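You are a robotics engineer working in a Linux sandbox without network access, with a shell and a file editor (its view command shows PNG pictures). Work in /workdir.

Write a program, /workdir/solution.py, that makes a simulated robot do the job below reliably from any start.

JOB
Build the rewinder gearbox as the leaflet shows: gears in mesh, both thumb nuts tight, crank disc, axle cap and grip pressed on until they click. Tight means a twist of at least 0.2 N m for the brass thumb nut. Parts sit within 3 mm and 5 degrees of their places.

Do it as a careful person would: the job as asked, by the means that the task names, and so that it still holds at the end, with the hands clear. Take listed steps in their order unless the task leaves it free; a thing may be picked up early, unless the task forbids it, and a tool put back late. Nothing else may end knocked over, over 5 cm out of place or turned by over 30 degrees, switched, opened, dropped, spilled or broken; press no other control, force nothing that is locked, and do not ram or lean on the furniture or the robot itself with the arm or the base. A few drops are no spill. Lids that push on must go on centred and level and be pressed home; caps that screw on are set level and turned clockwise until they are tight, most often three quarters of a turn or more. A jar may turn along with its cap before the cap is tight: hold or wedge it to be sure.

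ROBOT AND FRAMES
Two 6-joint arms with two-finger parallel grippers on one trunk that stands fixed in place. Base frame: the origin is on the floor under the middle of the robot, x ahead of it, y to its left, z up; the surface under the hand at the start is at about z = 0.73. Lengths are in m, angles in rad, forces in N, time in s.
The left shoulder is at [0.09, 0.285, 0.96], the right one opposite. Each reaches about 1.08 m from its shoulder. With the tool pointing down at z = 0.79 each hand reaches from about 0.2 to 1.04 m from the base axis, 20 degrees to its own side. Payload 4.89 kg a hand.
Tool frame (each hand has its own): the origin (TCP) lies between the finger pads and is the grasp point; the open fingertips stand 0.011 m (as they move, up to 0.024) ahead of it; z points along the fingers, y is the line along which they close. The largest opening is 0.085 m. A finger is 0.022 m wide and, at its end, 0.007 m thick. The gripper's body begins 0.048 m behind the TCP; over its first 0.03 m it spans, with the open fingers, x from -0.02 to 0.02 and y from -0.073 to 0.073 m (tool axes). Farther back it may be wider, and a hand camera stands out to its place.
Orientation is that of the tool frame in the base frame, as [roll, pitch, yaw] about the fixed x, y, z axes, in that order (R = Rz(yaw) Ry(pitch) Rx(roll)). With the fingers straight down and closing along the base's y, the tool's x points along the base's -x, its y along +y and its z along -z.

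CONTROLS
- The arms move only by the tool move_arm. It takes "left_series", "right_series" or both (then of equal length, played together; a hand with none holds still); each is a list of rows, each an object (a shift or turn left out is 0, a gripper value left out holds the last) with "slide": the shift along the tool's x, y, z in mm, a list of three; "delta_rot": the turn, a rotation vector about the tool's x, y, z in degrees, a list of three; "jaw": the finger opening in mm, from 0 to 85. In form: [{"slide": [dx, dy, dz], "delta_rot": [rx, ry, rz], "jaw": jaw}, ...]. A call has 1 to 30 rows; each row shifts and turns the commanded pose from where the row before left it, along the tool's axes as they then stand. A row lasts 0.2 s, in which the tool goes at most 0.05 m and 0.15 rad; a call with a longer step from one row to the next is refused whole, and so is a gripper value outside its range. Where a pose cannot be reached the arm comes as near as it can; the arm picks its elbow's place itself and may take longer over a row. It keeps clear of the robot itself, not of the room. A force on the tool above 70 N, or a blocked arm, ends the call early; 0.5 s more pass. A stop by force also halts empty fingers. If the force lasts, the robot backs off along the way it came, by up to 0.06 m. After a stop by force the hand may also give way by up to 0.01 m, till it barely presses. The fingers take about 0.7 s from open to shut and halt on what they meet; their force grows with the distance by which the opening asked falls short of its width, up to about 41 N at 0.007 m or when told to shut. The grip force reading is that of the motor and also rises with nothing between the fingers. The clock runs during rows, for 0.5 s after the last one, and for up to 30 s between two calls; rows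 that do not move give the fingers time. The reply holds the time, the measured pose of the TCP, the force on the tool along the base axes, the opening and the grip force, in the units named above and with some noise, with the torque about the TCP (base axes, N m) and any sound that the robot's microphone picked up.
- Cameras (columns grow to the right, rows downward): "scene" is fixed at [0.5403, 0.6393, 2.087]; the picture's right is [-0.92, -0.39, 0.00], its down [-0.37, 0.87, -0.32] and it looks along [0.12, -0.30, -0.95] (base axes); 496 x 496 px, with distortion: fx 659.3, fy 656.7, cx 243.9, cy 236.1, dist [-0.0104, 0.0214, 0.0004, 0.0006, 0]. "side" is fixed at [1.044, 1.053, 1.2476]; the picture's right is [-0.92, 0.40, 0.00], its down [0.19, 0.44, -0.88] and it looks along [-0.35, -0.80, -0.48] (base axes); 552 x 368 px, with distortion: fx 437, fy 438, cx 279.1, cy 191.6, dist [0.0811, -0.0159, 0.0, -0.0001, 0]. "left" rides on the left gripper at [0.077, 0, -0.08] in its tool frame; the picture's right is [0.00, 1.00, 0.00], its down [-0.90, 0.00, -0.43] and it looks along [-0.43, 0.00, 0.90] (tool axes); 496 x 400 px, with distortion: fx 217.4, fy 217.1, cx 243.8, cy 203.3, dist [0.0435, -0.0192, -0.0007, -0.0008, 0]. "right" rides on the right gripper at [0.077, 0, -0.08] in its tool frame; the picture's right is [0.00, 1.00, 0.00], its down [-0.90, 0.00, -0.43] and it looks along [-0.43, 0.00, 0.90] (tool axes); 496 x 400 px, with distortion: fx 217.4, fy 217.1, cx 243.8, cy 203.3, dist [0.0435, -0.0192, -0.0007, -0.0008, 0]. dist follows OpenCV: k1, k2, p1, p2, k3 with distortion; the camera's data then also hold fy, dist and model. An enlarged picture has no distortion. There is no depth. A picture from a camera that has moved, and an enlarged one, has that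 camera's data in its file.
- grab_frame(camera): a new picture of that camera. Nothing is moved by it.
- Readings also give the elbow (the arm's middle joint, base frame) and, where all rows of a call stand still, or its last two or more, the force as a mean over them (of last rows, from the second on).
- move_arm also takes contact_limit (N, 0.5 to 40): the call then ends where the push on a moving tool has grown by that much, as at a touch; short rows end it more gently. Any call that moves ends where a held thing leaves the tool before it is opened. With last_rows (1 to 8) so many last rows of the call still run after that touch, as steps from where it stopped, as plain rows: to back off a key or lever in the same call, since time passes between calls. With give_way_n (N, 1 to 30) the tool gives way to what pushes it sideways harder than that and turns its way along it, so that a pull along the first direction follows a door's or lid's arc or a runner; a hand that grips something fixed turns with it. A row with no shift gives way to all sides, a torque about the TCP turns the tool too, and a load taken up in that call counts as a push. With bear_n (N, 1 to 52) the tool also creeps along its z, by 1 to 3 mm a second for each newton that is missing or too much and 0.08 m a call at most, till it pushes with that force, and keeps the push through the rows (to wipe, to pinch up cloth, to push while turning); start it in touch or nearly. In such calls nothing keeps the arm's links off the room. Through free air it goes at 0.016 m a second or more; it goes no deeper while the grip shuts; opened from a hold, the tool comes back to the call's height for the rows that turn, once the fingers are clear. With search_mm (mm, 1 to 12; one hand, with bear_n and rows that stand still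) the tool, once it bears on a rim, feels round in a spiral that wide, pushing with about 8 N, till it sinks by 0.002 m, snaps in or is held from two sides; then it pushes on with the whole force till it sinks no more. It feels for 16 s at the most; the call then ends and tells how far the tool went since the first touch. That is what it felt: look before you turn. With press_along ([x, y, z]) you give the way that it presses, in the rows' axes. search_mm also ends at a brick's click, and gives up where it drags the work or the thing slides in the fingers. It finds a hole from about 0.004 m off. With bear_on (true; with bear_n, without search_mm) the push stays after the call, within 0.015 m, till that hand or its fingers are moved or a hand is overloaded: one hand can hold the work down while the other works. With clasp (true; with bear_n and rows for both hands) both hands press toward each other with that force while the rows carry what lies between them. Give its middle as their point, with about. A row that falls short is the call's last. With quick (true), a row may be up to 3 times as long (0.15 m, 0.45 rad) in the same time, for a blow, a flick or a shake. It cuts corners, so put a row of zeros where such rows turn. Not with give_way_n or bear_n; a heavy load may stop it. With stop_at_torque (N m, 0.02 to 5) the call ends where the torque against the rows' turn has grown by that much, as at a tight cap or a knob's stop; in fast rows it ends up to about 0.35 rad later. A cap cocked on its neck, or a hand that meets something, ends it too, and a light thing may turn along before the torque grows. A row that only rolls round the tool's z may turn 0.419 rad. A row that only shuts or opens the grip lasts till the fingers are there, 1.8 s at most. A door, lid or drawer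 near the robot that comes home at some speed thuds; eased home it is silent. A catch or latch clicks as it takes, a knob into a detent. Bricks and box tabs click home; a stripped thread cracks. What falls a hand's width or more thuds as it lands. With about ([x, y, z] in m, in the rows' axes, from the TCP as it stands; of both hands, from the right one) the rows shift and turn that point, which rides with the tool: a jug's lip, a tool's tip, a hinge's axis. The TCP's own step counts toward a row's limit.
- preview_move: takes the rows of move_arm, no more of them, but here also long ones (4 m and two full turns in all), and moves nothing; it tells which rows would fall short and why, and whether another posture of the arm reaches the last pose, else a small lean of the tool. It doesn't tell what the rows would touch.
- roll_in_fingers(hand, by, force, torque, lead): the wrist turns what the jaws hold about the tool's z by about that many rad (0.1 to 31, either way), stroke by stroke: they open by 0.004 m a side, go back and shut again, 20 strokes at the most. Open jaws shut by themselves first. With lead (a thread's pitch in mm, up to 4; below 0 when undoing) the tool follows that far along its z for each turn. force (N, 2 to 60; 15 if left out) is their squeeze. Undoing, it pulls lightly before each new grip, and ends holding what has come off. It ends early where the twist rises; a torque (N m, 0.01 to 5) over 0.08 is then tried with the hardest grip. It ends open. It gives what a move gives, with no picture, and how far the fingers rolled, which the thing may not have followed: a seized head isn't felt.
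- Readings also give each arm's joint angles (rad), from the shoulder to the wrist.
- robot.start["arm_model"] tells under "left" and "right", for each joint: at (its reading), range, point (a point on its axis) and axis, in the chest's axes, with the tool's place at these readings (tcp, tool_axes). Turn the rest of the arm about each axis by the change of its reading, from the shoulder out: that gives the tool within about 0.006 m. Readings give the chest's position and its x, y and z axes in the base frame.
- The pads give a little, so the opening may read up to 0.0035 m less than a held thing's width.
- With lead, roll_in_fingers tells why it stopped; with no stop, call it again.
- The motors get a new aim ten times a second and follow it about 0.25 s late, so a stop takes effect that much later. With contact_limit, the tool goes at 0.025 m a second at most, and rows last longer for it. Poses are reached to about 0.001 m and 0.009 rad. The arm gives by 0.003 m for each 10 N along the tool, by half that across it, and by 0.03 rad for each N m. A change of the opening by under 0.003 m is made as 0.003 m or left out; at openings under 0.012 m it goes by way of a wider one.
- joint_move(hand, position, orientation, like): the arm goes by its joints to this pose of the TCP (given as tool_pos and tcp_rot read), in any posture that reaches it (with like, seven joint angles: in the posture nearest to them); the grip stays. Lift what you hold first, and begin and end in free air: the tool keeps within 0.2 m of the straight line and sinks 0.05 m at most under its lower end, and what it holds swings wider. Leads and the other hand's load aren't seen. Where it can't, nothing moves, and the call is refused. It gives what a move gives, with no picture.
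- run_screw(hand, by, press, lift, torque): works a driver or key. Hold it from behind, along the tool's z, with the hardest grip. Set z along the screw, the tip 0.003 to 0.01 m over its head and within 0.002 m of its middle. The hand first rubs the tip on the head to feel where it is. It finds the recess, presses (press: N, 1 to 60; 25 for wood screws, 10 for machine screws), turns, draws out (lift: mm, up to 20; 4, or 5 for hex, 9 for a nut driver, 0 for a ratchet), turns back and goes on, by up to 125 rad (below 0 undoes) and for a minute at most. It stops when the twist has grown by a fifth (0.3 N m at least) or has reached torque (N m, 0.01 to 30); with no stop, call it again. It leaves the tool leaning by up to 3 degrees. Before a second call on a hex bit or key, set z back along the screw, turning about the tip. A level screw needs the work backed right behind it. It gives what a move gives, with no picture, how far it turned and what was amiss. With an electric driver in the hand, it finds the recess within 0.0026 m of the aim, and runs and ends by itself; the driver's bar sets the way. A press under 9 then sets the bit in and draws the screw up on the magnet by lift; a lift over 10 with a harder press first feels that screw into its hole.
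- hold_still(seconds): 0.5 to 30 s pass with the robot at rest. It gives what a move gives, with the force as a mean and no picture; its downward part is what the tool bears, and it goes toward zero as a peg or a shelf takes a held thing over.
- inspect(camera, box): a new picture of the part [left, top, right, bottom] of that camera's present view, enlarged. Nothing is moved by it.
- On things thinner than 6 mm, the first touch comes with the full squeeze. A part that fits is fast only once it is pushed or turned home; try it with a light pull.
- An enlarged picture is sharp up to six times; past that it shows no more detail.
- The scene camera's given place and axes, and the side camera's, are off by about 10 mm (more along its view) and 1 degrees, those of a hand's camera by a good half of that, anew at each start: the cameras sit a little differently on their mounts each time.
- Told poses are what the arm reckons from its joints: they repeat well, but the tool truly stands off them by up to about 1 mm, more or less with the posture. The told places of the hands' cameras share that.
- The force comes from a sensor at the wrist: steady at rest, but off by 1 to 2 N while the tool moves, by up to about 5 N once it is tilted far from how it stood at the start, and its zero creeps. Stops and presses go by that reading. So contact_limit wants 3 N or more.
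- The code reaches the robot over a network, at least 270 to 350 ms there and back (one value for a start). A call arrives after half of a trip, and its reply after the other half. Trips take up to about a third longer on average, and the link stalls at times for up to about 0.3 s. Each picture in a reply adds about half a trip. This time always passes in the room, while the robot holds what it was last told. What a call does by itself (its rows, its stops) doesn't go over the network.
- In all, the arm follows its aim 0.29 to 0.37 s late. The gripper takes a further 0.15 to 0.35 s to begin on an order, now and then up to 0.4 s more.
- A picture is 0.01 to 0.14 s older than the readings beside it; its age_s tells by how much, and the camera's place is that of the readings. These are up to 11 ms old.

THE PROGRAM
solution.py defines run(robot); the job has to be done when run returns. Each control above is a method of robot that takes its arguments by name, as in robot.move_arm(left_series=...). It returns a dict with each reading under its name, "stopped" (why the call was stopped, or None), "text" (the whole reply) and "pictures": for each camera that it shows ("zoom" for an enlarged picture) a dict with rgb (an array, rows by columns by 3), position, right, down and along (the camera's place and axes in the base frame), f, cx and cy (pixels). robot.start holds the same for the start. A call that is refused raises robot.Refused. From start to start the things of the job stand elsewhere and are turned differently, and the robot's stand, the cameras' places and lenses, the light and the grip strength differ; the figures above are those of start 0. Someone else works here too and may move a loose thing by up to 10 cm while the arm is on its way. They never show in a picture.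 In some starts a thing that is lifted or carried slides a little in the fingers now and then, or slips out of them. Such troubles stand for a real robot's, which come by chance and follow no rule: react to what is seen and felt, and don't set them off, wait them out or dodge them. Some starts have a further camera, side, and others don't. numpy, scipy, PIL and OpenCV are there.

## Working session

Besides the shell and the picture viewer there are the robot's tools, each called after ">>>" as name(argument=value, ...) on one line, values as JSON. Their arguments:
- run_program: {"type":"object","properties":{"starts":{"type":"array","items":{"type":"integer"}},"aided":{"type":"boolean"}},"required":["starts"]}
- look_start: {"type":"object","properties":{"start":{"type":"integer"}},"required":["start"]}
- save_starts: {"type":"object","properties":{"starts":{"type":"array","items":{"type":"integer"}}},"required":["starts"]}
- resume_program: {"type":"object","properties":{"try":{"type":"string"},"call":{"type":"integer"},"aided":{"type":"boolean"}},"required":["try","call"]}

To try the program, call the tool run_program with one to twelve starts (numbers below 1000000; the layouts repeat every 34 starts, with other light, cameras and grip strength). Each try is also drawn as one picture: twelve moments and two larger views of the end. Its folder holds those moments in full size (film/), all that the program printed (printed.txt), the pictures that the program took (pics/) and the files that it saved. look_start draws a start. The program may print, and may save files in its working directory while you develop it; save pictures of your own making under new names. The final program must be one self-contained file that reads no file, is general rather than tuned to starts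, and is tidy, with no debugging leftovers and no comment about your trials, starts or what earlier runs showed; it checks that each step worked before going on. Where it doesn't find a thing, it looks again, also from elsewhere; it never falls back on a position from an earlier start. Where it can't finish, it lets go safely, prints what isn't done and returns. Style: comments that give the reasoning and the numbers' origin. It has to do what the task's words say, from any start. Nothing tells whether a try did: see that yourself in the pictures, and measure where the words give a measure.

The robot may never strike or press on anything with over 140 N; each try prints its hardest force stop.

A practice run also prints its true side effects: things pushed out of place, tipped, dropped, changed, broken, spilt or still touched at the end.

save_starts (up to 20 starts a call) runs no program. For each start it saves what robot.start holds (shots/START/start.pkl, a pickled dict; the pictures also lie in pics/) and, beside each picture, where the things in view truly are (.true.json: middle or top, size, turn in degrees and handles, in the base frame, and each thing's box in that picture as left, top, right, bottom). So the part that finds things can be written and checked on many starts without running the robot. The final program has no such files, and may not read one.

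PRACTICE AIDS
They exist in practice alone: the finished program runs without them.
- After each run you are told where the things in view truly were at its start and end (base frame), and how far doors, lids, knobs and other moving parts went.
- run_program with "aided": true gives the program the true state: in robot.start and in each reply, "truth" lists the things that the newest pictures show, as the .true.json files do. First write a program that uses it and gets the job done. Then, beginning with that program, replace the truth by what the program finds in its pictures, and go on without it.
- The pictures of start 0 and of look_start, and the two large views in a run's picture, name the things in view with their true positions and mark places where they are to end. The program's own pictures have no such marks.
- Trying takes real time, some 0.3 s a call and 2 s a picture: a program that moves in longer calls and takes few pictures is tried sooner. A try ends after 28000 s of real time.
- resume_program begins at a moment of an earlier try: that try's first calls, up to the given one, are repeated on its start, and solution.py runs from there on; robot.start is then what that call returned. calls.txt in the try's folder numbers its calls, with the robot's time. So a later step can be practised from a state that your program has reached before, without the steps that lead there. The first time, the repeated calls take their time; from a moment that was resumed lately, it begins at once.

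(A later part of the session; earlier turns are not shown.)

>>> run_program(starts=[2,4,7,10,12,18,19,21,22,23,26,27])

```text
start 2: the program ran to its end; ended at 1807 s after 768 calls; force stops 0; side effects: none; picture: runs/030_start2/film.png
truly, at the start (base frame, m): gearbox base middle [0.785, 0.27, 0.777], turned 30.0 degrees; train gear middle [1.041, 0.478, 0.76], turned -7.0 degrees; short gear spacer middle [0.692, 0.526, 0.734], turned 107.0 degrees; train gear middle [0.972, 0.356, 0.755], turned -120.0 degrees; medium gear spacer middle [0.739, 0.558, 0.739], turned 64.0 degrees; train gear middle [0.919, 0.634, 0.751], turned 117.0 degrees; tall gear spacer middle [0.734, 0.477, 0.755], turned 31.0 degrees; train gear middle [0.656, 0.472, 0.743], turned -66.0 degrees; gearbox pillar middle [0.693, 0.071, 0.761], turned 154.0 degrees; gearbox pillar middle [0.658, -0.03, 0.738], turned 40.0 degrees; gearbox bridge middle [0.674, 0.366, 0.754], turned -135.0 degrees; brass thumb nut middle [0.556, 0.262, 0.748], turned 133.0 degrees; brass thumb nut middle [0.485, 0.164, 0.748], turned 96.0 degrees; crank disc middle [0.506, 0.221, 0.756], turned -139.0 degrees; axle cap middle [0.555, 0.118, 0.749], turned -68.0 degrees; crank grip middle [0.447, 0.146, 0.748], turned -6.0 degrees
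truly, at the end (base frame, m): gearbox base middle [0.785, 0.27, 0.777], turned 29.0 degrees; train gear middle [0.739, 0.245, 0.769], turned 105.0 degrees; short gear spacer middle [0.77, 0.262, 0.755], turned 179.0 degrees; train gear middle [0.769, 0.262, 0.773], turned -90.0 degrees; medium gear spacer middle [0.8, 0.279, 0.76], turned 63.0 degrees; train gear middle [0.8, 0.279, 0.777], turned 122.0 degrees; tall gear spacer middle [0.83, 0.295, 0.764], turned 109.0 degrees; train gear middle [0.83, 0.295, 0.791], turned -53.0 degrees; gearbox pillar middle [0.694, 0.219, 0.769], turned -161.0 degrees; gearbox pillar middle [0.875, 0.321, 0.769], turned -78.0 degrees; gearbox bridge middle [0.785, 0.27, 0.791], turned 29.0 degrees; brass thumb nut middle [0.875, 0.321, 0.8], turned -52.0 degrees; brass thumb nut middle [0.694, 0.219, 0.8], turned 80.0 degrees; crank disc middle [0.83, 0.295, 0.809], turned 28.0 degrees; axle cap middle [0.83, 0.296, 0.812], turned -25.0 degrees; crank grip middle [0.845, 0.304, 0.818], turned 127.0 degrees
The gearbox is built.
['the short spacer has shifted in the fing', 'stopped in row 11 (left hand): the held ', 'pick grip']

start 4: the program ran to its end; ended at 1564 s after 654 calls; force stops 0; side effects: none; picture: runs/030_start4/film.png
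truly, at the start (base frame, m): gearbox base middle [0.766, 0.295, 0.777], turned -135.0 degrees; train gear middle [1.037, 0.496, 0.76], turned -36.0 degrees; short gear spacer middle [0.782, 0.549, 0.746], turned -73.0 degrees; train gear middle [0.861, 0.26, 0.755], turned 9.0 degrees; medium gear spacer middle [0.823, 0.605, 0.737], turned -135.0 degrees; train gear middle [0.989, 0.609, 0.739], turned -168.0 degrees; tall gear spacer middle [0.769, 0.585, 0.743], turned 96.0 degrees; train gear middle [0.902, 0.458, 0.755], turned -29.0 degrees; gearbox pillar middle [0.675, 0.104, 0.761], turned 138.0 degrees; gearbox pillar middle [0.648, 0.054, 0.761], turned -102.0 degrees; gearbox bridge middle [0.674, 0.366, 0.754], turned -135.0 degrees; brass thumb nut middle [0.623, 0.211, 0.748], turned 20.0 degrees; brass thumb nut middle [0.518, 0.259, 0.748], turned 168.0 degrees; crank disc middle [0.562, 0.17, 0.756], turned 122.0 degrees; axle cap middle [0.541, 0.006, 0.737], turned 9.0 degrees; crank grip middle [0.467, 0.078, 0.736], turned -31.0 degrees
truly, at the end (base frame, m): gearbox base middle [0.767, 0.295, 0.777], turned -135.0 degrees; train gear middle [0.804, 0.331, 0.769], turned 91.0 degrees; short gear spacer middle [0.779, 0.307, 0.755], turned -86.0 degrees; train gear middle [0.779, 0.307, 0.773], turned 55.0 degrees; medium gear spacer middle [0.754, 0.283, 0.76], turned -12.0 degrees; train gear middle [0.754, 0.283, 0.777], turned -143.0 degrees; tall gear spacer middle [0.73, 0.259, 0.764], turned 109.0 degrees; train gear middle [0.73, 0.259, 0.791], turned 5.0 degrees; gearbox pillar middle [0.841, 0.368, 0.769], turned -162.0 degrees; gearbox pillar middle [0.692, 0.222, 0.769], turned -43.0 degrees; gearbox bridge middle [0.767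, 0.295, 0.791], turned -135.0 degrees; brass thumb nut middle [0.692, 0.222, 0.8], turned 43.0 degrees; brass thumb nut middle [0.841, 0.368, 0.8], turned -168.0 degrees; crank disc middle [0.73, 0.259, 0.809], turned -133.0 degrees; axle cap middle [0.73, 0.259, 0.812], turned 10.0 degrees; crank grip middle [0.718, 0.246, 0.818], turned 4.0 degrees
The gearbox is built.
['stopped in row 18 (left hand): the held ']

start 7: the program ran to its end; ended at 1518 s after 585 calls; force stops 0; side effects: none; picture: runs/030_start7/film.png
truly, at the start (base frame, m): gearbox base middle [0.73, 0.33, 0.777], turned -135.0 degrees; train gear middle [1.021, 0.568, 0.754], turned 28.0 degrees; short gear spacer middle [0.758, 0.593, 0.746], turned 139.0 degrees; train gear middle [0.88, 0.366, 0.755], turned 66.0 degrees; medium gear spacer middle [0.637, 0.511, 0.739], turned -36.0 degrees; train gear middle [0.899, 0.651, 0.751], turned 164.0 degrees; tall gear spacer middle [0.786, 0.47, 0.755], turned 33.0 degrees; train gear middle [0.682, 0.573, 0.743], turned 127.0 degrees; gearbox pillar middle [0.764, 0.266, 0.761], turned 149.0 degrees; gearbox pillar middle [0.565, 0.026, 0.761], turned 8.0 degrees; gearbox bridge middle [0.639, 0.401, 0.754], turned -135.0 degrees; brass thumb nut middle [0.486, 0.313, 0.748], turned 50.0 degrees; brass thumb nut middle [0.462, 0.197, 0.748], turned -58.0 degrees; crank disc middle [0.411, 0.233, 0.756], turned 31.0 degrees; axle cap middle [0.569, 0.097, 0.749], turned -154.0 degrees; crank grip middle [0.497, 0.113, 0.748], turned -116.0 degrees
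truly, at the end (base frame, m): gearbox base middle [0.729, 0.33, 0.777], turned -136.0 degrees; train gear middle [0.766, 0.367, 0.769], turned 60.0 degrees; short gear spacer middle [0.741, 0.342, 0.755], turned 152.0 degrees; train gear middle [0.741, 0.342, 0.773], turned 146.0 degrees; medium gear spacer middle [0.716, 0.318, 0.76], turned 25.0 degrees; train gear middle [0.716, 0.318, 0.777], turned 163.0 degrees; tall gear spacer middle [0.691, 0.294, 0.764], turned 65.0 degrees; train gear middle [0.692, 0.294, 0.791], turned 147.0 degrees; gearbox pillar middle [0.654, 0.257, 0.769], turned -167.0 degrees; gearbox pillar middle [0.803, 0.402, 0.769], turned 84.0 degrees; gearbox bridge middle [0.729, 0.33, 0.791], turned -136.0 degrees; brass thumb nut middle [0.803, 0.403, 0.8], turned 80.0 degrees; brass thumb nut middle [0.654, 0.257, 0.8], turned -16.0 degrees; crank disc middle [0.692, 0.294, 0.809], turned -132.0 degrees; axle cap middle [0.691, 0.294, 0.812], turned -94.0 degrees; crank grip middle [0.68, 0.281, 0.818], turned 149.0 degrees
The gearbox is built.
[]

start 10: the program ran to its end; ended at 1944 s after 789 calls; force stops 0; side effects: none; picture: runs/030_start10/film.png
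truly, at the start (base frame, m): gearbox base middle [0.771, 0.41, 0.777], turned -138.0 degrees; train gear middle [1.013, 0.564, 0.76], turned -51.0 degrees; short gear spacer middle [0.881, 0.679, 0.746], turned -33.0 degrees; train gear middle [0.948, 0.418, 0.755], turned -83.0 degrees; medium gear spacer middle [0.846, 0.569, 0.751], turned 166.0 degrees; train gear middle [0.987, 0.683, 0.75], turned -154.0 degrees; tall gear spacer middle [0.805, 0.67, 0.743], turned -71.0 degrees; train gear middle [0.759, 0.639, 0.749], turned -37.0 degrees; gearbox pillar middle [0.82, 0.272, 0.761], turned 75.0 degrees; gearbox pillar middle [0.654, 0.148, 0.761], turned 122.0 degrees; gearbox bridge middle [0.709, 0.472, 0.754], turned -135.0 degrees; brass thumb nut middle [0.584, 0.421, 0.748], turned 102.0 degrees; brass thumb nut middle [0.635, 0.263, 0.748], turned 47.0 degrees; crank disc middle [0.547, 0.124, 0.75], turned 50.0 degrees; axle cap middle [0.487, 0.224, 0.749], turned 109.0 degrees; crank grip middle [0.48, 0.268, 0.748], turned 109.0 degrees
truly, at the end (base frame, m): gearbox base middle [0.771, 0.411, 0.777], turned -138.0 degrees; train gear middle [0.81, 0.445, 0.769], turned 164.0 degrees; short gear spacer middle [0.784, 0.422, 0.755], turned -16.0 degrees; train gear middle [0.784, 0.422, 0.773], turned -53.0 degrees; medium gear spacer middle [0.758, 0.399, 0.76], turned -174.0 degrees; train gear middle [0.758, 0.399, 0.777], turned -56.0 degrees; tall gear spacer middle [0.732, 0.376, 0.764], turned -58.0 degrees; train gear middle [0.732, 0.377, 0.791], turned -22.0 degrees; gearbox pillar middle [0.693, 0.342, 0.769], turned 116.0 degrees; gearbox pillar middle [0.849, 0.479, 0.769], turned 180.0 degrees; gearbox bridge middle [0.771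, 0.411, 0.791], turned -139.0 degrees; brass thumb nut middle [0.849, 0.48, 0.8], turned 114.0 degrees; brass thumb nut middle [0.693, 0.342, 0.8], turned 73.0 degrees; crank disc middle [0.732, 0.376, 0.809], turned -137.0 degrees; axle cap middle [0.732, 0.376, 0.812], turned 165.0 degrees; crank grip middle [0.72, 0.364, 0.818], turned 118.0 degrees
The gearbox is built.
['stopped in row 11 (left hand): the held ', 'pick short spacer', 'pick blue gear', 'pick crank disc']

start 12: the program ran to its end; ended at 1508 s after 637 calls; force stops 0; side effects: none; picture: runs/030_start12/film.png
truly, at the start (base frame, m): gearbox base middle [0.798, 0.359, 0.777], turned -134.0 degrees; train gear middle [1.066, 0.606, 0.748], turned 165.0 degrees; short gear spacer middle [0.865, 0.621, 0.746], turned 138.0 degrees; train gear middle [0.894, 0.304, 0.755], turned -67.0 degrees; medium gear spacer middle [0.844, 0.486, 0.751], turned 125.0 degrees; train gear middle [1.006, 0.534, 0.75], turned -164.0 degrees; tall gear spacer middle [0.93, 0.511, 0.755], turned -155.0 degrees; train gear middle [0.738, 0.548, 0.743], turned -138.0 degrees; gearbox pillar middle [0.762, 0.188, 0.761], turned -141.0 degrees; gearbox pillar middle [0.725, 0.081, 0.761], turned -109.0 degrees; gearbox bridge middle [0.709, 0.401, 0.754], turned -135.0 degrees; brass thumb nut middle [0.653, 0.279, 0.748], turned -175.0 degrees; brass thumb nut middle [0.546, 0.296, 0.748], turned 78.0 degrees; crank disc middle [0.602, 0.055, 0.756], turned 123.0 degrees; axle cap middle [0.547, 0.225, 0.749], turned -81.0 degrees; crank grip middle [0.682, 0.119, 0.748], turned -84.0 degrees
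truly, at the end (base frame, m): gearbox base middle [0.794, 0.359, 0.777], turned -135.0 degrees; train gear middle [0.831, 0.396, 0.769], turned -65.0 degrees; short gear spacer middle [0.807, 0.371, 0.755], turned 151.0 degrees; train gear middle [0.807, 0.371, 0.773], turned -10.0 degrees; medium gear spacer middle [0.782, 0.347, 0.76], turned -119.0 degrees; train gear middle [0.782, 0.347, 0.777], turned -55.0 degrees; tall gear spacer middle [0.758, 0.322, 0.765], turned -122.0 degrees; train gear middle [0.758, 0.322, 0.792], turned -107.0 degrees; gearbox pillar middle [0.867, 0.433, 0.769], turned -80.0 degrees; gearbox pillar middle [0.721, 0.285, 0.769], turned -49.0 degrees; gearbox bridge middle [0.794, 0.359, 0.791], turned -134.0 degrees; brass thumb nut middle [0.721, 0.285, 0.8], turned -145.0 degrees; brass thumb nut middle [0.867, 0.433, 0.8], turned 109.0 degrees; crank disc middle [0.758, 0.322, 0.809], turned -135.0 degrees; axle cap middle [0.758, 0.322, 0.812], turned -36.0 degrees; crank grip middle [0.746, 0.31, 0.818], turned 148.0 degrees
The gearbox is built.
['pick tall spacer']

start 18: the program ran to its end; ended at 2460 s after 1018 calls; force stops 0; side effects: none; picture: runs/030_start18/film.png
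truly, at the start (base frame, m): gearbox base middle [0.766, 0.366, 0.777], turned -135.0 degrees; train gear middle [0.971, 0.692, 0.754], turned 0.0 degrees; short gear spacer middle [0.781, 0.533, 0.746], turned -17.0 degrees; train gear middle [0.832, 0.286, 0.755], turned 143.0 degrees; medium gear spacer middle [0.764, 0.63, 0.737], turned -136.0 degrees; train gear middle [0.98, 0.502, 0.75], turned -35.0 degrees; tall gear spacer middle [0.643, 0.536, 0.743], turned 6.0 degrees; train gear middle [0.856, 0.518, 0.755], turned -162.0 degrees; gearbox pillar middle [0.697, 0.145, 0.761], turned 11.0 degrees; gearbox pillar middle [0.654, 0.091, 0.761], turned -100.0 degrees; gearbox bridge middle [0.674, 0.436, 0.754], turned -135.0 degrees; brass thumb nut middle [0.564, 0.34, 0.748], turned -90.0 degrees; brass thumb nut middle [0.509, 0.089, 0.737], turned -74.0 degrees; crank disc middle [0.431, 0.249, 0.756], turned -178.0 degrees; axle cap middle [0.554, 0.269, 0.749], turned -78.0 degrees; crank grip middle [0.578, 0.151, 0.748], turned -69.0 degrees
truly, at the end (base frame, m): gearbox base middle [0.765, 0.364, 0.777], turned -135.0 degrees; train gear middle [0.803, 0.401, 0.769], turned 102.0 degrees; short gear spacer middle [0.778, 0.377, 0.755], turned 10.0 degrees; train gear middle [0.778, 0.377, 0.773], turned -161.0 degrees; medium gear spacer middle [0.753, 0.352, 0.76], turned -170.0 degrees; train gear middle [0.753, 0.353, 0.777], turned -6.0 degrees; tall gear spacer middle [0.729, 0.328, 0.764], turned 21.0 degrees; train gear middle [0.729, 0.328, 0.791], turned -129.0 degrees; gearbox pillar middle [0.691, 0.292, 0.769], turned 70.0 degrees; gearbox pillar middle [0.84, 0.437, 0.769], turned -40.0 degrees; gearbox bridge middle [0.766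, 0.365, 0.791], turned -135.0 degrees; brass thumb nut middle [0.839, 0.438, 0.8], turned -61.0 degrees; brass thumb nut middle [0.691, 0.291, 0.8], turned -1.0 degrees; crank disc middle [0.729, 0.328, 0.809], turned -132.0 degrees; axle cap middle [0.728, 0.328, 0.812], turned -33.0 degrees; crank grip middle [0.717, 0.315, 0.818], turned 148.0 degrees
The gearbox is built.
['stopped in row 11 (left hand): the held ', 'the medium spacer was not found', 'the medium spacer was not found', 'stopped in row 14 (left hand): the held ']

start 19: the program ran to its end; ended at 1958 s after 818 calls; force stops 0; side effects: none; picture: runs/030_start19/film.png
truly, at the start (base frame, m): gearbox base middle [0.801, 0.26, 0.777], turned -135.0 degrees; train gear middle [1.065, 0.434, 0.76], turned -70.0 degrees; short gear spacer middle [0.81, 0.38, 0.746], turned -163.0 degrees; train gear middle [1.012, 0.353, 0.755], turned -117.0 degrees; medium gear spacer middle [0.866, 0.579, 0.737], turned -135.0 degrees; train gear middle [1.008, 0.513, 0.75], turned 28.0 degrees; tall gear spacer middle [0.769, 0.486, 0.743], turned -28.0 degrees; train gear middle [0.846, 0.433, 0.755], turned -86.0 degrees; gearbox pillar middle [0.762, 0.061, 0.761], turned 174.0 degrees; gearbox pillar middle [0.663, -0.016, 0.761], turned 51.0 degrees; gearbox bridge middle [0.709, 0.33, 0.754], turned -135.0 degrees; brass thumb nut middle [0.614, 0.324, 0.742], turned 5.0 degrees; brass thumb nut middle [0.47, 0.116, 0.748], turned 156.0 degrees; crank disc middle [0.543, 0.023, 0.756], turned -10.0 degrees; axle cap middle [0.561, 0.216, 0.749], turned -147.0 degrees; crank grip middle [0.592, 0.136, 0.748], turned 20.0 degrees
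truly, at the end (base frame, m): gearbox base middle [0.802, 0.261, 0.777], turned -135.0 degrees; train gear middle [0.838, 0.298, 0.769], turned 44.0 degrees; short gear spacer middle [0.814, 0.273, 0.755], turned -78.0 degrees; train gear middle [0.814, 0.273, 0.773], turned -57.0 degrees; medium gear spacer middle [0.789, 0.248, 0.76], turned -35.0 degrees; train gear middle [0.789, 0.249, 0.777], turned 143.0 degrees; tall gear spacer middle [0.765, 0.224, 0.764], turned 49.0 degrees; train gear middle [0.765, 0.224, 0.791], turned -9.0 degrees; gearbox pillar middle [0.728, 0.188, 0.769], turned -126.0 degrees; gearbox pillar middle [0.875, 0.334, 0.769], turned 125.0 degrees; gearbox bridge middle [0.802, 0.261, 0.791], turned -135.0 degrees; brass thumb nut middle [0.728, 0.187, 0.8], turned 149.0 degrees; brass thumb nut middle [0.875, 0.334, 0.8], turned -160.0 degrees; crank disc middle [0.765, 0.224, 0.809], turned -133.0 degrees; axle cap middle [0.765, 0.224, 0.812], turned -88.0 degrees; crank grip middle [0.753, 0.211, 0.818], turned 141.0 degrees
The gearbox is built.
['pick yellow gear', 'stopped in row 30 (left hand): the held ', 'stopped in row 9 (left hand): the held t', 'stopped in row 4 (left hand): the held t']

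start 21: the program ran to its end; ended at 1645 s after 688 calls; force stops 0; side effects: none; picture: runs/030_start21/film.png
truly, at the start (base frame, m): gearbox base middle [0.73, 0.33, 0.777], turned -135.0 degrees; train gear middle [0.841, 0.695, 0.757], turned -56.0 degrees; short gear spacer middle [0.78, 0.643, 0.737], turned 45.0 degrees; train gear middle [0.836, 0.304, 0.755], turned 141.0 degrees; medium gear spacer middle [0.771, 0.586, 0.751], turned -72.0 degrees; train gear middle [0.914, 0.623, 0.75], turned 144.0 degrees; tall gear spacer middle [0.782, 0.665, 0.743], turned -131.0 degrees; train gear middle [0.818, 0.477, 0.755], turned 135.0 degrees; gearbox pillar middle [0.87, 0.349, 0.761], turned 65.0 degrees; gearbox pillar middle [0.618, 0.102, 0.761], turned -85.0 degrees; gearbox bridge middle [0.639, 0.401, 0.754], turned -135.0 degrees; brass thumb nut middle [0.528, 0.466, 0.737], turned -91.0 degrees; brass thumb nut middle [0.56, 0.185, 0.748], turned 83.0 degrees; crank disc middle [0.455, 0.264, 0.756], turned -46.0 degrees; axle cap middle [0.629, 0.158, 0.749], turned 26.0 degrees; crank grip middle [0.563, 0.134, 0.748], turned 49.0 degrees
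truly, at the end (base frame, m): gearbox base middle [0.731, 0.331, 0.777], turned -135.0 degrees; train gear middle [0.767, 0.368, 0.769], turned -46.0 degrees; short gear spacer middle [0.743, 0.343, 0.755], turned 9.0 degrees; train gear middle [0.743, 0.343, 0.773], turned -169.0 degrees; medium gear spacer middle [0.718, 0.319, 0.76], turned -57.0 degrees; train gear middle [0.718, 0.319, 0.777], turned 175.0 degrees; tall gear spacer middle [0.694, 0.295, 0.764], turned -167.0 degrees; train gear middle [0.694, 0.295, 0.791], turned 172.0 degrees; gearbox pillar middle [0.657, 0.258, 0.769], turned 110.0 degrees; gearbox pillar middle [0.804, 0.404, 0.769], turned -25.0 degrees; gearbox bridge middle [0.731, 0.332, 0.791], turned -135.0 degrees; brass thumb nut middle [0.804, 0.404, 0.8], turned -77.0 degrees; brass thumb nut middle [0.657, 0.258, 0.8], turned 144.0 degrees; crank disc middle [0.694, 0.295, 0.809], turned -128.0 degrees; axle cap middle [0.694, 0.294, 0.812], turned 85.0 degrees; crank grip middle [0.683, 0.281, 0.818], turned 32.0 degrees
The gearbox is built.
['stopped in row 19 (left hand): the held ', 'stopped in row 20 (left hand): the held ']

start 22: the program ran to its end; ended at 1400 s after 607 calls; force stops 0; side effects: none; picture: runs/030_start22/film.png
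truly, at the start (base frame, m): gearbox base middle [0.837, 0.224, 0.777], turned -135.0 degrees; train gear middle [1.103, 0.502, 0.748], turned -168.0 degrees; short gear spacer middle [0.821, 0.469, 0.734], turned -163.0 degrees; train gear middle [1.016, 0.286, 0.755], turned -162.0 degrees; medium gear spacer middle [0.776, 0.387, 0.751], turned -47.0 degrees; train gear middle [0.923, 0.549, 0.751], turned 99.0 degrees; tall gear spacer middle [0.837, 0.306, 0.755], turned -11.0 degrees; train gear middle [0.759, 0.45, 0.743], turned 127.0 degrees; gearbox pillar middle [0.83, 0.122, 0.761], turned -42.0 degrees; gearbox pillar middle [0.693, -0.068, 0.761], turned 114.0 degrees; gearbox bridge middle [0.745, 0.295, 0.754], turned -135.0 degrees; brass thumb nut middle [0.652, 0.35, 0.737], turned -43.0 degrees; brass thumb nut middle [0.615, -0.061, 0.742], turned -49.0 degrees; crank disc middle [0.566, 0.134, 0.756], turned 69.0 degrees; axle cap middle [0.526, 0.017, 0.737], turned 32.0 degrees; crank grip middle [0.642, 0.05, 0.748], turned -30.0 degrees
truly, at the end (base frame, m): gearbox base middle [0.837, 0.224, 0.777], turned -135.0 degrees; train gear middle [0.874, 0.261, 0.769], turned -84.0 degrees; short gear spacer middle [0.85, 0.236, 0.755], turned -77.0 degrees; train gear middle [0.85, 0.236, 0.773], turned -19.0 degrees; medium gear spacer middle [0.825, 0.212, 0.76], turned 41.0 degrees; train gear middle [0.825, 0.212, 0.777], turned 130.0 degrees; tall gear spacer middle [0.801, 0.188, 0.764], turned 79.0 degrees; train gear middle [0.801, 0.188, 0.791], turned 160.0 degrees; gearbox pillar middle [0.763, 0.151, 0.769], turned 17.0 degrees; gearbox pillar middle [0.911, 0.297, 0.769], turned -170.0 degrees; gearbox bridge middle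 [0.838, 0.224, 0.791], turned -136.0 degrees; brass thumb nut middle [0.911, 0.297, 0.8], turned -17.0 degrees; brass thumb nut middle [0.763, 0.151, 0.8], turned 96.0 degrees; crank disc middle [0.8, 0.188, 0.809], turned -133.0 degrees; axle cap middle [0.8, 0.188, 0.812], turned 47.0 degrees; crank grip middle [0.789, 0.175, 0.818], turned 116.0 degrees
The gearbox is built.
[]

start 23: the program ran to its end; ended at 1511 s after 649 calls; force stops 0; side effects: none; picture: runs/030_start23/film.png
truly, at the start (base frame, m): gearbox base middle [0.871, 0.205, 0.777], turned 64.0 degrees; train gear middle [1.093, 0.482, 0.756], turned -106.0 degrees; short gear spacer middle [0.832, 0.4, 0.746], turned 48.0 degrees; train gear middle [1.022, 0.317, 0.755], turned -135.0 degrees; medium gear spacer middle [0.873, 0.491, 0.751], turned -56.0 degrees; train gear middle [0.909, 0.543, 0.75], turned 52.0 degrees; tall gear spacer middle [0.914, 0.456, 0.755], turned -133.0 degrees; train gear middle [0.989, 0.452, 0.755], turned -20.0 degrees; gearbox pillar middle [0.779, -0.007, 0.761], turned -155.0 degrees; gearbox pillar middle [0.681, -0.086, 0.761], turned -44.0 degrees; gearbox bridge middle [0.745, 0.295, 0.754], turned -135.0 degrees; brass thumb nut middle [0.735, 0.071, 0.748], turned -115.0 degrees; brass thumb nut middle [0.575, -0.046, 0.737], turned 136.0 degrees; crank disc middle [0.633, 0.148, 0.756], turned -6.0 degrees; axle cap middle [0.653, -0.043, 0.749], turned -132.0 degrees; crank grip middle [0.625, -0.024, 0.748], turned 4.0 degrees
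truly, at the end (base frame, m): gearbox base middle [0.87, 0.206, 0.777], turned 64.0 degrees; train gear middle [0.847, 0.159, 0.769], turned -159.0 degrees; short gear spacer middle [0.862, 0.19, 0.755], turned 53.0 degrees; train gear middle [0.862, 0.19, 0.773], turned 23.0 degrees; medium gear spacer middle [0.877, 0.221, 0.76], turned -11.0 degrees; train gear middle [0.877, 0.221, 0.777], turned 153.0 degrees; tall gear spacer middle [0.892, 0.252, 0.764], turned -83.0 degrees; train gear middle [0.892, 0.252, 0.791], turned 30.0 degrees; gearbox pillar middle [0.915, 0.299, 0.769], turned -76.0 degrees; gearbox pillar middle [0.824, 0.112, 0.769], turned 50.0 degrees; gearbox bridge middle [0.87, 0.206, 0.791], turned 64.0 degrees; brass thumb nut middle [0.915, 0.299, 0.8], turned -54.0 degrees; brass thumb nut middle [0.824, 0.112, 0.8], turned 173.0 degrees; crank disc middle [0.892, 0.252, 0.809], turned 66.0 degrees; axle cap middle [0.892, 0.252, 0.812], turned -37.0 degrees; crank grip middle [0.899, 0.268, 0.818], turned 154.0 degrees
The gearbox is built.
['pick bridge']

start 26: the program ran to its end; ended at 2301 s after 919 calls; force stops 0; side effects: none; picture: runs/030_start26/film.png
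truly, at the start (base frame, m): gearbox base middle [0.73, 0.337, 0.777], turned -136.0 degrees; train gear middle [1.012, 0.508, 0.76], turned -9.0 degrees; short gear spacer middle [0.806, 0.53, 0.746], turned -79.0 degrees; train gear middle [0.898, 0.399, 0.755], turned -118.0 degrees; medium gear spacer middle [0.688, 0.546, 0.737], turned -136.0 degrees; train gear middle [0.921, 0.609, 0.75], turned 102.0 degrees; tall gear spacer middle [0.671, 0.578, 0.743], turned 23.0 degrees; train gear middle [0.767, 0.651, 0.743], turned 111.0 degrees; gearbox pillar middle [0.727, 0.185, 0.761], turned 29.0 degrees; gearbox pillar middle [0.595, 0.026, 0.761], turned 38.0 degrees; gearbox bridge middle [0.639, 0.408, 0.754], turned -136.0 degrees; brass thumb nut middle [0.641, 0.211, 0.748], turned -2.0 degrees; brass thumb nut middle [0.416, 0.143, 0.739], turned 137.0 degrees; crank disc middle [0.487, 0.298, 0.756], turned 50.0 degrees; axle cap middle [0.567, 0.167, 0.749], turned 24.0 degrees; crank grip middle [0.409, 0.228, 0.748], turned 71.0 degrees
truly, at the end (base frame, m): gearbox base middle [0.732, 0.336, 0.777], turned -136.0 degrees; train gear middle [0.769, 0.372, 0.769], turned 109.0 degrees; short gear spacer middle [0.744, 0.348, 0.755], turned -79.0 degrees; train gear middle [0.745, 0.348, 0.773], turned -85.0 degrees; medium gear spacer middle [0.72, 0.324, 0.76], turned 11.0 degrees; train gear middle [0.72, 0.324, 0.777], turned 125.0 degrees; tall gear spacer middle [0.695, 0.3, 0.764], turned 36.0 degrees; train gear middle [0.695, 0.3, 0.791], turned 133.0 degrees; gearbox pillar middle [0.658, 0.263, 0.769], turned 89.0 degrees; gearbox pillar middle [0.806, 0.409, 0.769], turned 112.0 degrees; gearbox bridge middle [0.732, 0.336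, 0.791], turned -135.0 degrees; brass thumb nut middle [0.806, 0.409, 0.8], turned -18.0 degrees; brass thumb nut middle [0.658, 0.263, 0.8], turned -142.0 degrees; crank disc middle [0.695, 0.3, 0.809], turned -129.0 degrees; axle cap middle [0.695, 0.3, 0.812], turned 82.0 degrees; crank grip middle [0.684, 0.286, 0.818], turned 119.0 degrees
The gearbox is built.
['pick medium spacer', 'pick medium spacer', 'pick medium spacer', 'pick medium spacer', 'pick medium spacer', 'pick medium spacer', 'pick medium spacer', 'the medium spacer could not be taken', 'pick medium spacer', 'pick medium spacer', 'pick medium spacer', 'pick medium spacer']

start 27: the program ran to its end; ended at 1705 s after 725 calls; force stops 0; side effects: none; picture: runs/030_start27/film.png
truly, at the start (base frame, m): gearbox base middle [0.73, 0.33, 0.777], turned -135.0 degrees; train gear middle [1.01, 0.564, 0.756], turned 30.0 degrees; short gear spacer middle [0.784, 0.476, 0.746], turned -49.0 degrees; train gear middle [0.875, 0.34, 0.755], turned -35.0 degrees; medium gear spacer middle [0.675, 0.558, 0.739], turned 6.0 degrees; train gear middle [0.903, 0.664, 0.748], turned 19.0 degrees; tall gear spacer middle [0.636, 0.528, 0.743], turned -157.0 degrees; train gear middle [0.81, 0.627, 0.756], turned 116.0 degrees; gearbox pillar middle [0.69, 0.163, 0.761], turned -115.0 degrees; gearbox pillar middle [0.609, 0.09, 0.761], turned -61.0 degrees; gearbox bridge middle [0.639, 0.401, 0.754], turned -135.0 degrees; brass thumb nut middle [0.658, 0.348, 0.748], turned 28.0 degrees; brass thumb nut middle [0.492, 0.27, 0.748], turned 80.0 degrees; crank disc middle [0.429, 0.125, 0.753], turned 8.0 degrees; axle cap middle [0.505, 0.013, 0.736], turned 106.0 degrees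; crank grip middle [0.538, 0.07, 0.748], turned 55.0 degrees
truly, at the end (base frame, m): gearbox base middle [0.731, 0.332, 0.777], turned -135.0 degrees; train gear middle [0.767, 0.368, 0.769], turned 133.0 degrees; short gear spacer middle [0.743, 0.344, 0.755], turned -17.0 degrees; train gear middle [0.743, 0.344, 0.773], turned 11.0 degrees; medium gear spacer middle [0.718, 0.32, 0.76], turned 55.0 degrees; train gear middle [0.718, 0.32, 0.777], turned 56.0 degrees; tall gear spacer middle [0.694, 0.295, 0.764], turned -97.0 degrees; train gear middle [0.694, 0.295, 0.791], turned 132.0 degrees; gearbox pillar middle [0.656, 0.258, 0.769], turned -55.0 degrees; gearbox pillar middle [0.804, 0.405, 0.769], turned -1.0 degrees; gearbox bridge middle [0.731, 0.332, 0.791], turned -135.0 degrees; brass thumb nut middle [0.657, 0.258, 0.8], turned 91.0 degrees; brass thumb nut middle [0.804, 0.405, 0.8], turned 110.0 degrees; crank disc middle [0.694, 0.295, 0.809], turned -133.0 degrees; axle cap middle [0.694, 0.295, 0.812], turned 147.0 degrees; crank grip middle [0.682, 0.282, 0.818], turned 149.0 degrees
The gearbox is built.
['stopped in row 6 (left hand): the held t', 'stopped in row 8 (left hand): the held t', 'no way to take the bridge', 'pick crank disc']
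```

```bash
cd /workdir; python3 w/stats.py 030 | grep -v "^seat [rygstm]" ; echo; awk '/STEP 3/{f=1} /STEP 4/{f=0} f' runs/030_start26/log.txt | grep -v "  load\|  base True\|feel" | cut -c1-130 | head -24; echo; awk '/STEP 3/{f=1} /STEP 4/{f=0} f' runs/030_start18/log.txt | grep -v "  load\|  base True\|feel" | cut -c1-120
```

```text
base 481 0.43 0.69 0.89
borne 24 0.31 0.39 0.43
exam 334 0.43 0.73 0.90 | 0.27 0.77 0.99
load 544 0.54 0.69 0.91
lower axle cap 12 0.10 0.80 2.00
lower blue gear 12 -0.30 0.00 1.00
lower bridge 12 -0.50 0.55 1.30
lower crank disc 12 -1.50 -0.85 0.20
lower green gear 12 0.00 0.60 1.40
lower grip 12 -0.90 0.55 2.10
lower medium spacer 12 -16.30 -1.50 -0.30
lower pillar 24 -1.00 0.30 1.70
lower red gear 12 -0.10 0.50 1.30
lower short spacer 12 -5.90 -1.05 -0.30
lower tall spacer 12 -18.40 -1.60 0.60
lower thumb nut 24 -0.60 0.20 1.30
lower yellow gear 13 -0.00 0.70 7.40
pick 250 0.44 0.78 0.92
seat axle cap 12 0.48 0.69 0.75 | 0.91 0.93 0.97 | 1.94 2.31 3.08 | 0.00 0.20 0.20
seat blue gear 12 0.57 0.63 0.67 | 0.96 0.98 0.99 | -0.96 -0.57 0.73 | 0.30 0.55 0.70
seat bridge 12 0.67 0.79 0.94 | 0.54 0.79 0.86 | -0.40 0.00 1.00 | 0.10 0.35 1.00
seat crank disc 12 0.74 0.83 0.87 | 0.87 0.91 1.00 | 0.35 1.14 1.47 | 0.10 0.30 0.60
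seat pillar 24 0.63 0.82 0.88 | 0.82 0.94 1.00 | -1.16 -0.36 1.05 | 0.00 0.20 0.80

219 477s === STEP 3 medium spacer state219
224 494s pick medium spacer True 0.78 shift [ 0.17 -0.06  0.  ] tilt 1 lean 0 w 14.0/13.7 [ 3.87 -0.   21.49]
228 505s set down [643.26 412.04 749.48] tilt 90
232 509s examine medium spacer sure 0.51/0.41 [644.93 411.26 763.69] tilt 72 low 24.3
236 530s pick medium spacer False 0.45 shift [-0.75 -0.17  0.01] tilt 20 lean -53 w 14.0/25.6 None
240 535s examine medium spacer sure 0.57/0.40 [644.41 411.5  763.48] tilt 90 low 26.4
242 552s pick medium spacer False 0.65 shift [3.22 0.13 0.18] tilt 40 lean -52 w 14.0/25.6 None
246 559s examine medium spacer sure 0.48/0.46 [645.01 411.25 763.91] tilt 72 low 24.5
250 581s pick medium spacer False 0.41 shift [-1.39 -0.4  -0.02] tilt 30 lean -45 w 14.0/25.6 None
254 586s examine medium spacer sure 0.59/0.52 [644.59 410.96 765.24] tilt 83 low 27.3
258 608s pick medium spacer False 0.47 shift [-0.86  0.1  -0.02] tilt 38 lean -45 w 14.0/25.6 None
262 613s examine tall spacer sure 0.58/0.35 [648.5  411.93 765.43] tilt 89 low 28.1
281 630s AFAR
286 649s examine tall spacer sure 0.76/0.47 [671.85 577.91 744.35] tilt 0 low 0.9
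290 667s examine tall spacer sure 0.62/0.48 [648.58 411.7  764.94] tilt 90 low 28.0
294 684s examine medium spacer sure 0.83/0.52 [643.91 410.91 764.93] tilt 90 low 28.0
298 703s examine tall spacer sure 0.80/0.50 [671.8  577.98 744.41] tilt 0 low 0.9
300 722s pick medium spacer False 0.86 shift [2.52 0.54 0.16] tilt 47 lean -45 w 14.0/25.6 None
304 729s examine medium spacer sure 0.51/0.45 [644.28 411.   765.36] tilt 81 low 27.0
306 748s pick medium spacer False 0.44 shift [-2.59 -0.35 -0.15] tilt 43 lean -38 w 14.0/25.6 None
310 755s examine tall spacer sure 0.57/0.32 [648.38 411.88 765.36] tilt 89 low 28.0
328 772s AFAR
332 790s examine tall spacer sure 0.89/0.49 [671.79 577.98 744.64] tilt 0 low 1.1
336 807s examine tall spacer sure 0.67/0.47 [648.48 411.6  765.46] tilt 90 low 28.5

218 470s === STEP 3 medium spacer state218
223 486s pick medium spacer True 0.77 shift [ 0.18 -0.18  0.02] tilt 44 lean 36 w 14.0/13.6 [ 2.41 -0.   30.66]
224 489s    ~ move_arm {} stopped in row 11 (left hand): the held thing left the tool; the commanded pose is now the mea
224 489s go failed [626.43 213.07 793.7 ] [ 0.34  0.48 -0.81] off [ 99.37 274.43  42.9 ] [  5.75  63.76 -52.23] stretch 
224 489s TROUBLE in travel stopped in row 11 (left hand): the held thing left the tool; the commanded pose is now the me
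226 492s recovered, load False
236 502s seat medium spacer False 0.06/0.07 [ 0.    0.   -0.72] tilt 0.0
244 535s examine short spacer GONE 0.00/0.00 [744.35 502.33 745.14] tilt 0 low 10.6
262 550s AFAR
266 568s examine medium spacer sure 0.76/0.46 [768.02 547.66 748.28] tilt 89 low 11.2
272 598s pick medium spacer True 0.65 shift [-0.27  0.01  0.06] tilt 31 lean -56 w 14.0/13.6 [ 7.74  0.   21.12]
276 611s set down [636.56 227.41 750.71] tilt 176
280 618s examine tall spacer sure 0.86/0.37 [635.91 227.56 746.  ] tilt 0 low 2.5
298 635s AFAR
302 652s examine tall spacer sure 0.79/0.48 [644.18 535.87 743.01] tilt 0 low -0.5
306 672s examine tall spacer sure 0.87/0.42 [636.19 227.72 745.61] tilt 0 low 2.1
310 689s examine tall spacer sure 0.88/0.42 [636.24 227.74 745.79] tilt 0 low 2.3
314 708s examine tall spacer sure 0.75/0.53 [644.13 535.73 743.05] tilt 0 low -0.5
318 724s examine tall spacer sure 0.72/0.53 [644.16 535.86 743.04] tilt 0 low -0.5
322 743s examine tall spacer sure 0.89/0.42 [636.17 227.62 745.58] tilt 0 low 2.1
338 784s ABOVE
342 790s examine tall spacer sure 0.83/0.48 [636.23 227.86 745.32] tilt 0 low 1.8
346 809s examine tall spacer sure 0.82/0.49 [644.16 535.84 742.92] tilt 0 low -0.6
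350 825s examine tall spacer sure 0.79/0.53 [644.29 535.81 743.26] tilt 0 low -0.2
354 842s examine tall spacer sure 0.84/0.41 [636.19 227.51 745.78] tilt 0 low 2.3
358 859s examine tall spacer sure 0.80/0.40 [635.96 227.57 745.84] tilt 0 low 2.3
362 876s examine tall spacer sure 0.84/0.47 [644.11 535.81 743.13] tilt 0 low -0.4
362 876s TROUBLE in step the medium spacer was not found
364 892s recovered, load False
372 901s seat medium spacer False 0.09/0.00 [ 0.01  0.02 -0.36] tilt 0.0
376 908s examine tall spacer sure 0.86/0.46 [636.19 227.59 745.27] tilt 0 low 1.8
380 927s examine tall spacer sure 0.84/0.55 [644.18 535.66 743.02] tilt 0 low -0.5
398 943s AFAR
402 960s examine tall spacer sure 0.77/0.49 [644.2  536.05 743.36] tilt 0 low -0.1
406 979s examine tall spacer sure 0.87/0.44 [636.32 227.69 745.61] tilt 0 low 2.1
410 994s examine tall spacer sure 0.87/0.46 [636.36 227.62 745.61] tilt 0 low 2.1
414 1011s examine tall spacer sure 0.81/0.56 [644.32 535.73 743.03] tilt 0 low -0.5
418 1026s examine tall spacer sure 0.80/0.44 [644.09 535.74 742.82] tilt 0 low -0.7
422 1042s examine tall spacer sure 0.87/0.47 [636.23 227.64 745.79] tilt 0 low 2.3
440 1084s ABOVE
444 1090s examine tall spacer sure 0.86/0.42 [636.23 227.7  745.57] tilt 0 low 2.1
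448 1108s examine tall spacer sure 0.81/0.56 [644.06 535.8  742.79] tilt 0 low -0.7
452 1123s examine tall spacer sure 0.79/0.47 [644.13 535.93 742.95] tilt 0 low -0.5
456 1140s examine tall spacer sure 0.80/0.38 [636.15 227.64 745.71] tilt 0 low 2.2
460 1154s examine tall spacer sure 0.84/0.41 [636.28 227.53 745.88] tilt 0 low 2.4
464 1171s examine tall spacer sure 0.83/0.54 [644.18 535.6  742.91] tilt 0 low -0.6
464 1171s TROUBLE in step the medium spacer was not found
466 1185s recovered, load False
475 1194s seat medium spacer False 0.09/0.02 [-0.01  0.02  0.45] tilt 0.1
479 1202s examine tall spacer sure 0.81/0.59 [644.27 535.71 742.92] tilt 0 low -0.6
483 1218s examine tall spacer sure 0.83/0.43 [636.11 227.56 745.15] tilt 0 low 1.6
501 1235s AFAR
505 1252s examine tall spacer sure 0.77/0.55 [644.03 535.96 743.1 ] tilt 0 low -0.4
509 1270s examine tall spacer sure 0.85/0.44 [636.2  227.47 745.53] tilt 0 low 2.0
513 1285s examine medium spacer sure 0.78/0.47 [636.39 227.56 750.14] tilt 0 low 11.1
517 1303s examine tall spacer sure 0.75/0.52 [644.33 535.84 743.39] tilt 0 low -0.1
523 1327s pick medium spacer True 0.85 shift [-0.38  0.47  0.04] tilt 0 lean 0 w 14.0/13.6 [-0.32 -0.   27.26]
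535 1352s    ~ move_arm {'bear_n': 5, 'search_mm': 4} stopped in row 2 (left hand): it sank and bears again, or is held 
535 1352s lift 16 lower medium spacer -3.1
542 1360s seat medium spacer True 0.88/0.22 [-0.01  0.03 -0.75] tilt 0.3
```

```bash
cd /workdir && grep -h "GONE" runs/030*/log.txt runs/026*/log.txt | cut -c1-100; grep -n "bridge" runs/030_start26/log.txt | cut -c1-120 | head -5; echo; awk '/STEP 9/{f=1} /STEP 10/{f=0} f' runs/030_start27/log.txt | grep -v "  load\|  base True\|feel" | cut -c1-130; echo; awk '/STEP 1 /{f=1} /STEP 2/{f=0} f' runs/030_start2/log.txt | grep -v "  base True\|feel" | cut -c1-130 | head -12
```

```text
66 130s examine thumb nut GONE 0.02/0.00 [613.7  264.86 764.99] tilt 90 low 22.8
141 329s examine red gear GONE 0.11/0.30 [766.77 362.9  785.92] tilt 93 low 33.0
211 478s examine short spacer GONE 0.39/0.79 [693.74 544.16 734.93] tilt 85 low -2.4
589 1397s examine thumb nut GONE 0.71/0.79 [848.71 479.9  800.16] tilt 0 low 63.8
593 1415s examine thumb nut GONE 0.32/0.35 [851.1  483.32 797.37] tilt 132 low 54.0
272 572s examine short spacer GONE 0.03/0.18 [922.72 489.45 759.3 ] tilt 89 low 22.3
58 114s examine crank disc GONE 0.37/0.00 [423.8  221.08 749.43] tilt 73 low -7.5
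244 535s examine short spacer GONE 0.00/0.00 [744.35 502.33 745.14] tilt 0 low 10.6
781 1909s examine thumb nut GONE 0.52/0.00 [691.04 274.07 758.66] tilt 85 low 16.2
805 1941s examine thumb nut GONE 0.64/0.27 [840.29 435.51 794.52] tilt 150 low 53.0
173 393s examine yellow gear GONE 0.14/0.50 [998.82 393.58 763.08] tilt 86 low 9.2
257 547s examine short spacer GONE 0.17/0.15 [645.18 149.64 759.69] tilt 68 low 21.6
353 802s examine short spacer GONE 0.16/0.37 [715.97 186.97 747.79] tilt 56 low 9.5
530 1190s examine thumb nut GONE 0.45/0.00 [732.17 269.2  740.03] tilt 108 low -3.5
552 1220s examine thumb nut GONE 0.37/0.37 [695.42 215.4  798.07] tilt 144 low 55.8
100 245s examine short spacer GONE 0.33/0.65 [738.21 817.59 734.98] tilt 78 low -2.8
203 484s examine short spacer GONE 0.22/0.00 [896.02 523.92 756.68] tilt 74 low 18.8
83 182s examine bridge GONE 0.24/0.80 [909.29 303.88 737.77] tilt 0 low 4.8
109 263s examine tall spacer GONE 0.52/0.02 [842.27 714.25 761.59] tilt 77 low 21.7
606 1409s examine bridge GONE 0.36/0.73 [924.23 318.63 726.69] tilt 0 low -6.3
614 1426s examine bridge GONE 0.32/0.76 [911.75 304.44 734.91] tilt 0 low 1.9
622 1444s examine bridge GONE 0.36/0.69 [934.32 327.77 727.65] tilt 0 low -5.3
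98 243s examine grip GONE 0.05/0.00 [ 783.33 -117.68  755.88] tilt 28 low 10.9
293 625s examine green gear GONE 0.12/0.21 [978.12 207.13 773.37] tilt 96 low 20.2
270 592s examine medium spacer GONE 0.41/0.05 [660.36 550.78 762.13] tilt 72 low 22.7
63 145s examine medium spacer GONE 0.74/0.58 [775.04 543.52 748.18] tilt 0 low 9.2
379 800s examine bridge GONE 0.17/0.67 [850.07 217.37 744.78] tilt 0 low 11.8
86 191s examine pillar GONE 0.24/0.35 [352.44 105.28 769.97] tilt 43 low 20.7
409 844s examine pillar GONE 0.22/0.26 [378.68  97.17 745.27] tilt 81 low 4.4
415 857s examine pillar GONE 0.27/0.05 [373.27  72.82 757.75] tilt 54 low 10.2
601 1444s examine grip GONE 0.13/0.00 [480.91 179.92 757.04] tilt 91 low 20.4
76 178s examine yellow gear GONE 0.08/0.16 [959.89 362.19 764.11] tilt 140 low 20.0
102 245s examine pillar GONE 0.24/0.63 [295.7  136.92 746.99] tilt 72 low 3.7
325 643s examine pillar GONE 0.32/0.02 [278.56 137.93 746.1 ] tilt 44 low -3.1
331 657s examine pillar GONE 0.17/0.52 [257.68 153.9  743.28] tilt 78 low 1.4
335 665s examine pillar GONE 0.18/0.48 [272.29 154.75 738.61] tilt 90 low 0.5
92 227s examine pillar GONE 0.21/0.08 [309.14 200.29 736.36] tilt 85 low -3.3
342 730s examine pillar GONE 0.22/0.10 [306.29 206.02 754.35] tilt 60 low 8.0
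95 226s examine pillar GONE 0.30/0.28 [387.87 152.11 757.04] tilt 87 low 18.2
103 241s examine pillar GONE 0.08/0.00 [397.08  42.24 773.69] tilt 46 low 24.8
456 960s examine pillar GONE 0.29/0.37 [329.14 114.26 743.13] tilt 85 low 3.6
504 1038s examine pillar GONE 0.09/0.01 [393.11  28.12 764.07] tilt 75 low 21.5
508 1047s examine pillar GONE 0.13/0.32 [363.87 144.23 772.14] tilt 31 low 21.7
10:83 182s examine bridge GONE 0.24/0.80 [909.29 303.88 737.77] tilt 0 low 4.8
194:578 1369s === STEP 9 bridge state578
196:606 1409s examine bridge GONE 0.36/0.73 [924.23 318.63 726.69] tilt 0 low -6.3
197:614 1426s examine bridge GONE 0.32/0.76 [911.75 304.44 734.91] tilt 0 low 1.9
198:622 1444s examine bridge GONE 0.36/0.69 [934.32 327.77 727.65] tilt 0 low -5.3

392 802s === STEP 9 bridge state392
397 818s pick thumb nut True 0.78 shift [ 0.2  -0.43  0.11] tilt 0 lean 0 w 24.5/24.7 [-0.51 -0.   25.23]
401 829s set down [599.14 191.96 748.83] tilt 0
405 833s examine thumb nut sure 0.74/0.95 [598.84 192.29 749.9 ] tilt 0 low 13.5
405 833s TROUBLE in step no way to take the bridge
407 841s recovered, load False
417 851s seat bridge False 0.19/0.06 [ 0.04 -0.03  1.7 ] tilt 0.4
421 859s examine bridge sure 0.56/0.65 [640.45 403.04 754.86] tilt 0 low 21.9
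426 871s pick bridge True 0.88 shift [-1.55 -1.9   0.24] tilt 0 lean 0 w 28.0/28.1 [-0.38  0.   20.64]
439 891s lift 0 lower bridge 0.5
447 899s seat bridge True 0.82/0.55 [-0.01 -0.01 -0.03] tilt 0.1

144 329s === STEP 1 short spacer state144
149 342s pick short spacer True 0.88 shift [ 0.13 -0.32  0.04] tilt 0 lean 0 w 14.0/13.9 [ 0.53 -0.   26.98]
154 347s   load 0.62 [ 0.59  0.12 26.66] axis [-6.01 -0.01] at [-16.66   0.06  72.93] 
158 360s set down [855.66 432.95 746.22] tilt 6
158 360s TROUBLE in step the short spacer has shifted in the fingers
160 364s recovered, load False
169 370s seat short spacer False 0.19/0.01 [ 0.01 -0.01  0.18] tilt 0.0
173 376s examine medium spacer sure 0.88/0.46 [855.27 433.1  741.1 ] tilt 0 low 2.1
191 392s AFAR
195 410s examine medium spacer sure 0.88/0.54 [738.7  557.69 737.99] tilt 0 low -1.0
199 428s examine medium spacer sure 0.89/0.53 [855.29 432.83 741.03] tilt 0 low 2.0
203 443s examine tall spacer sure 0.82/0.46 [733.97 476.28 754.59] tilt 0 low 11.1
```

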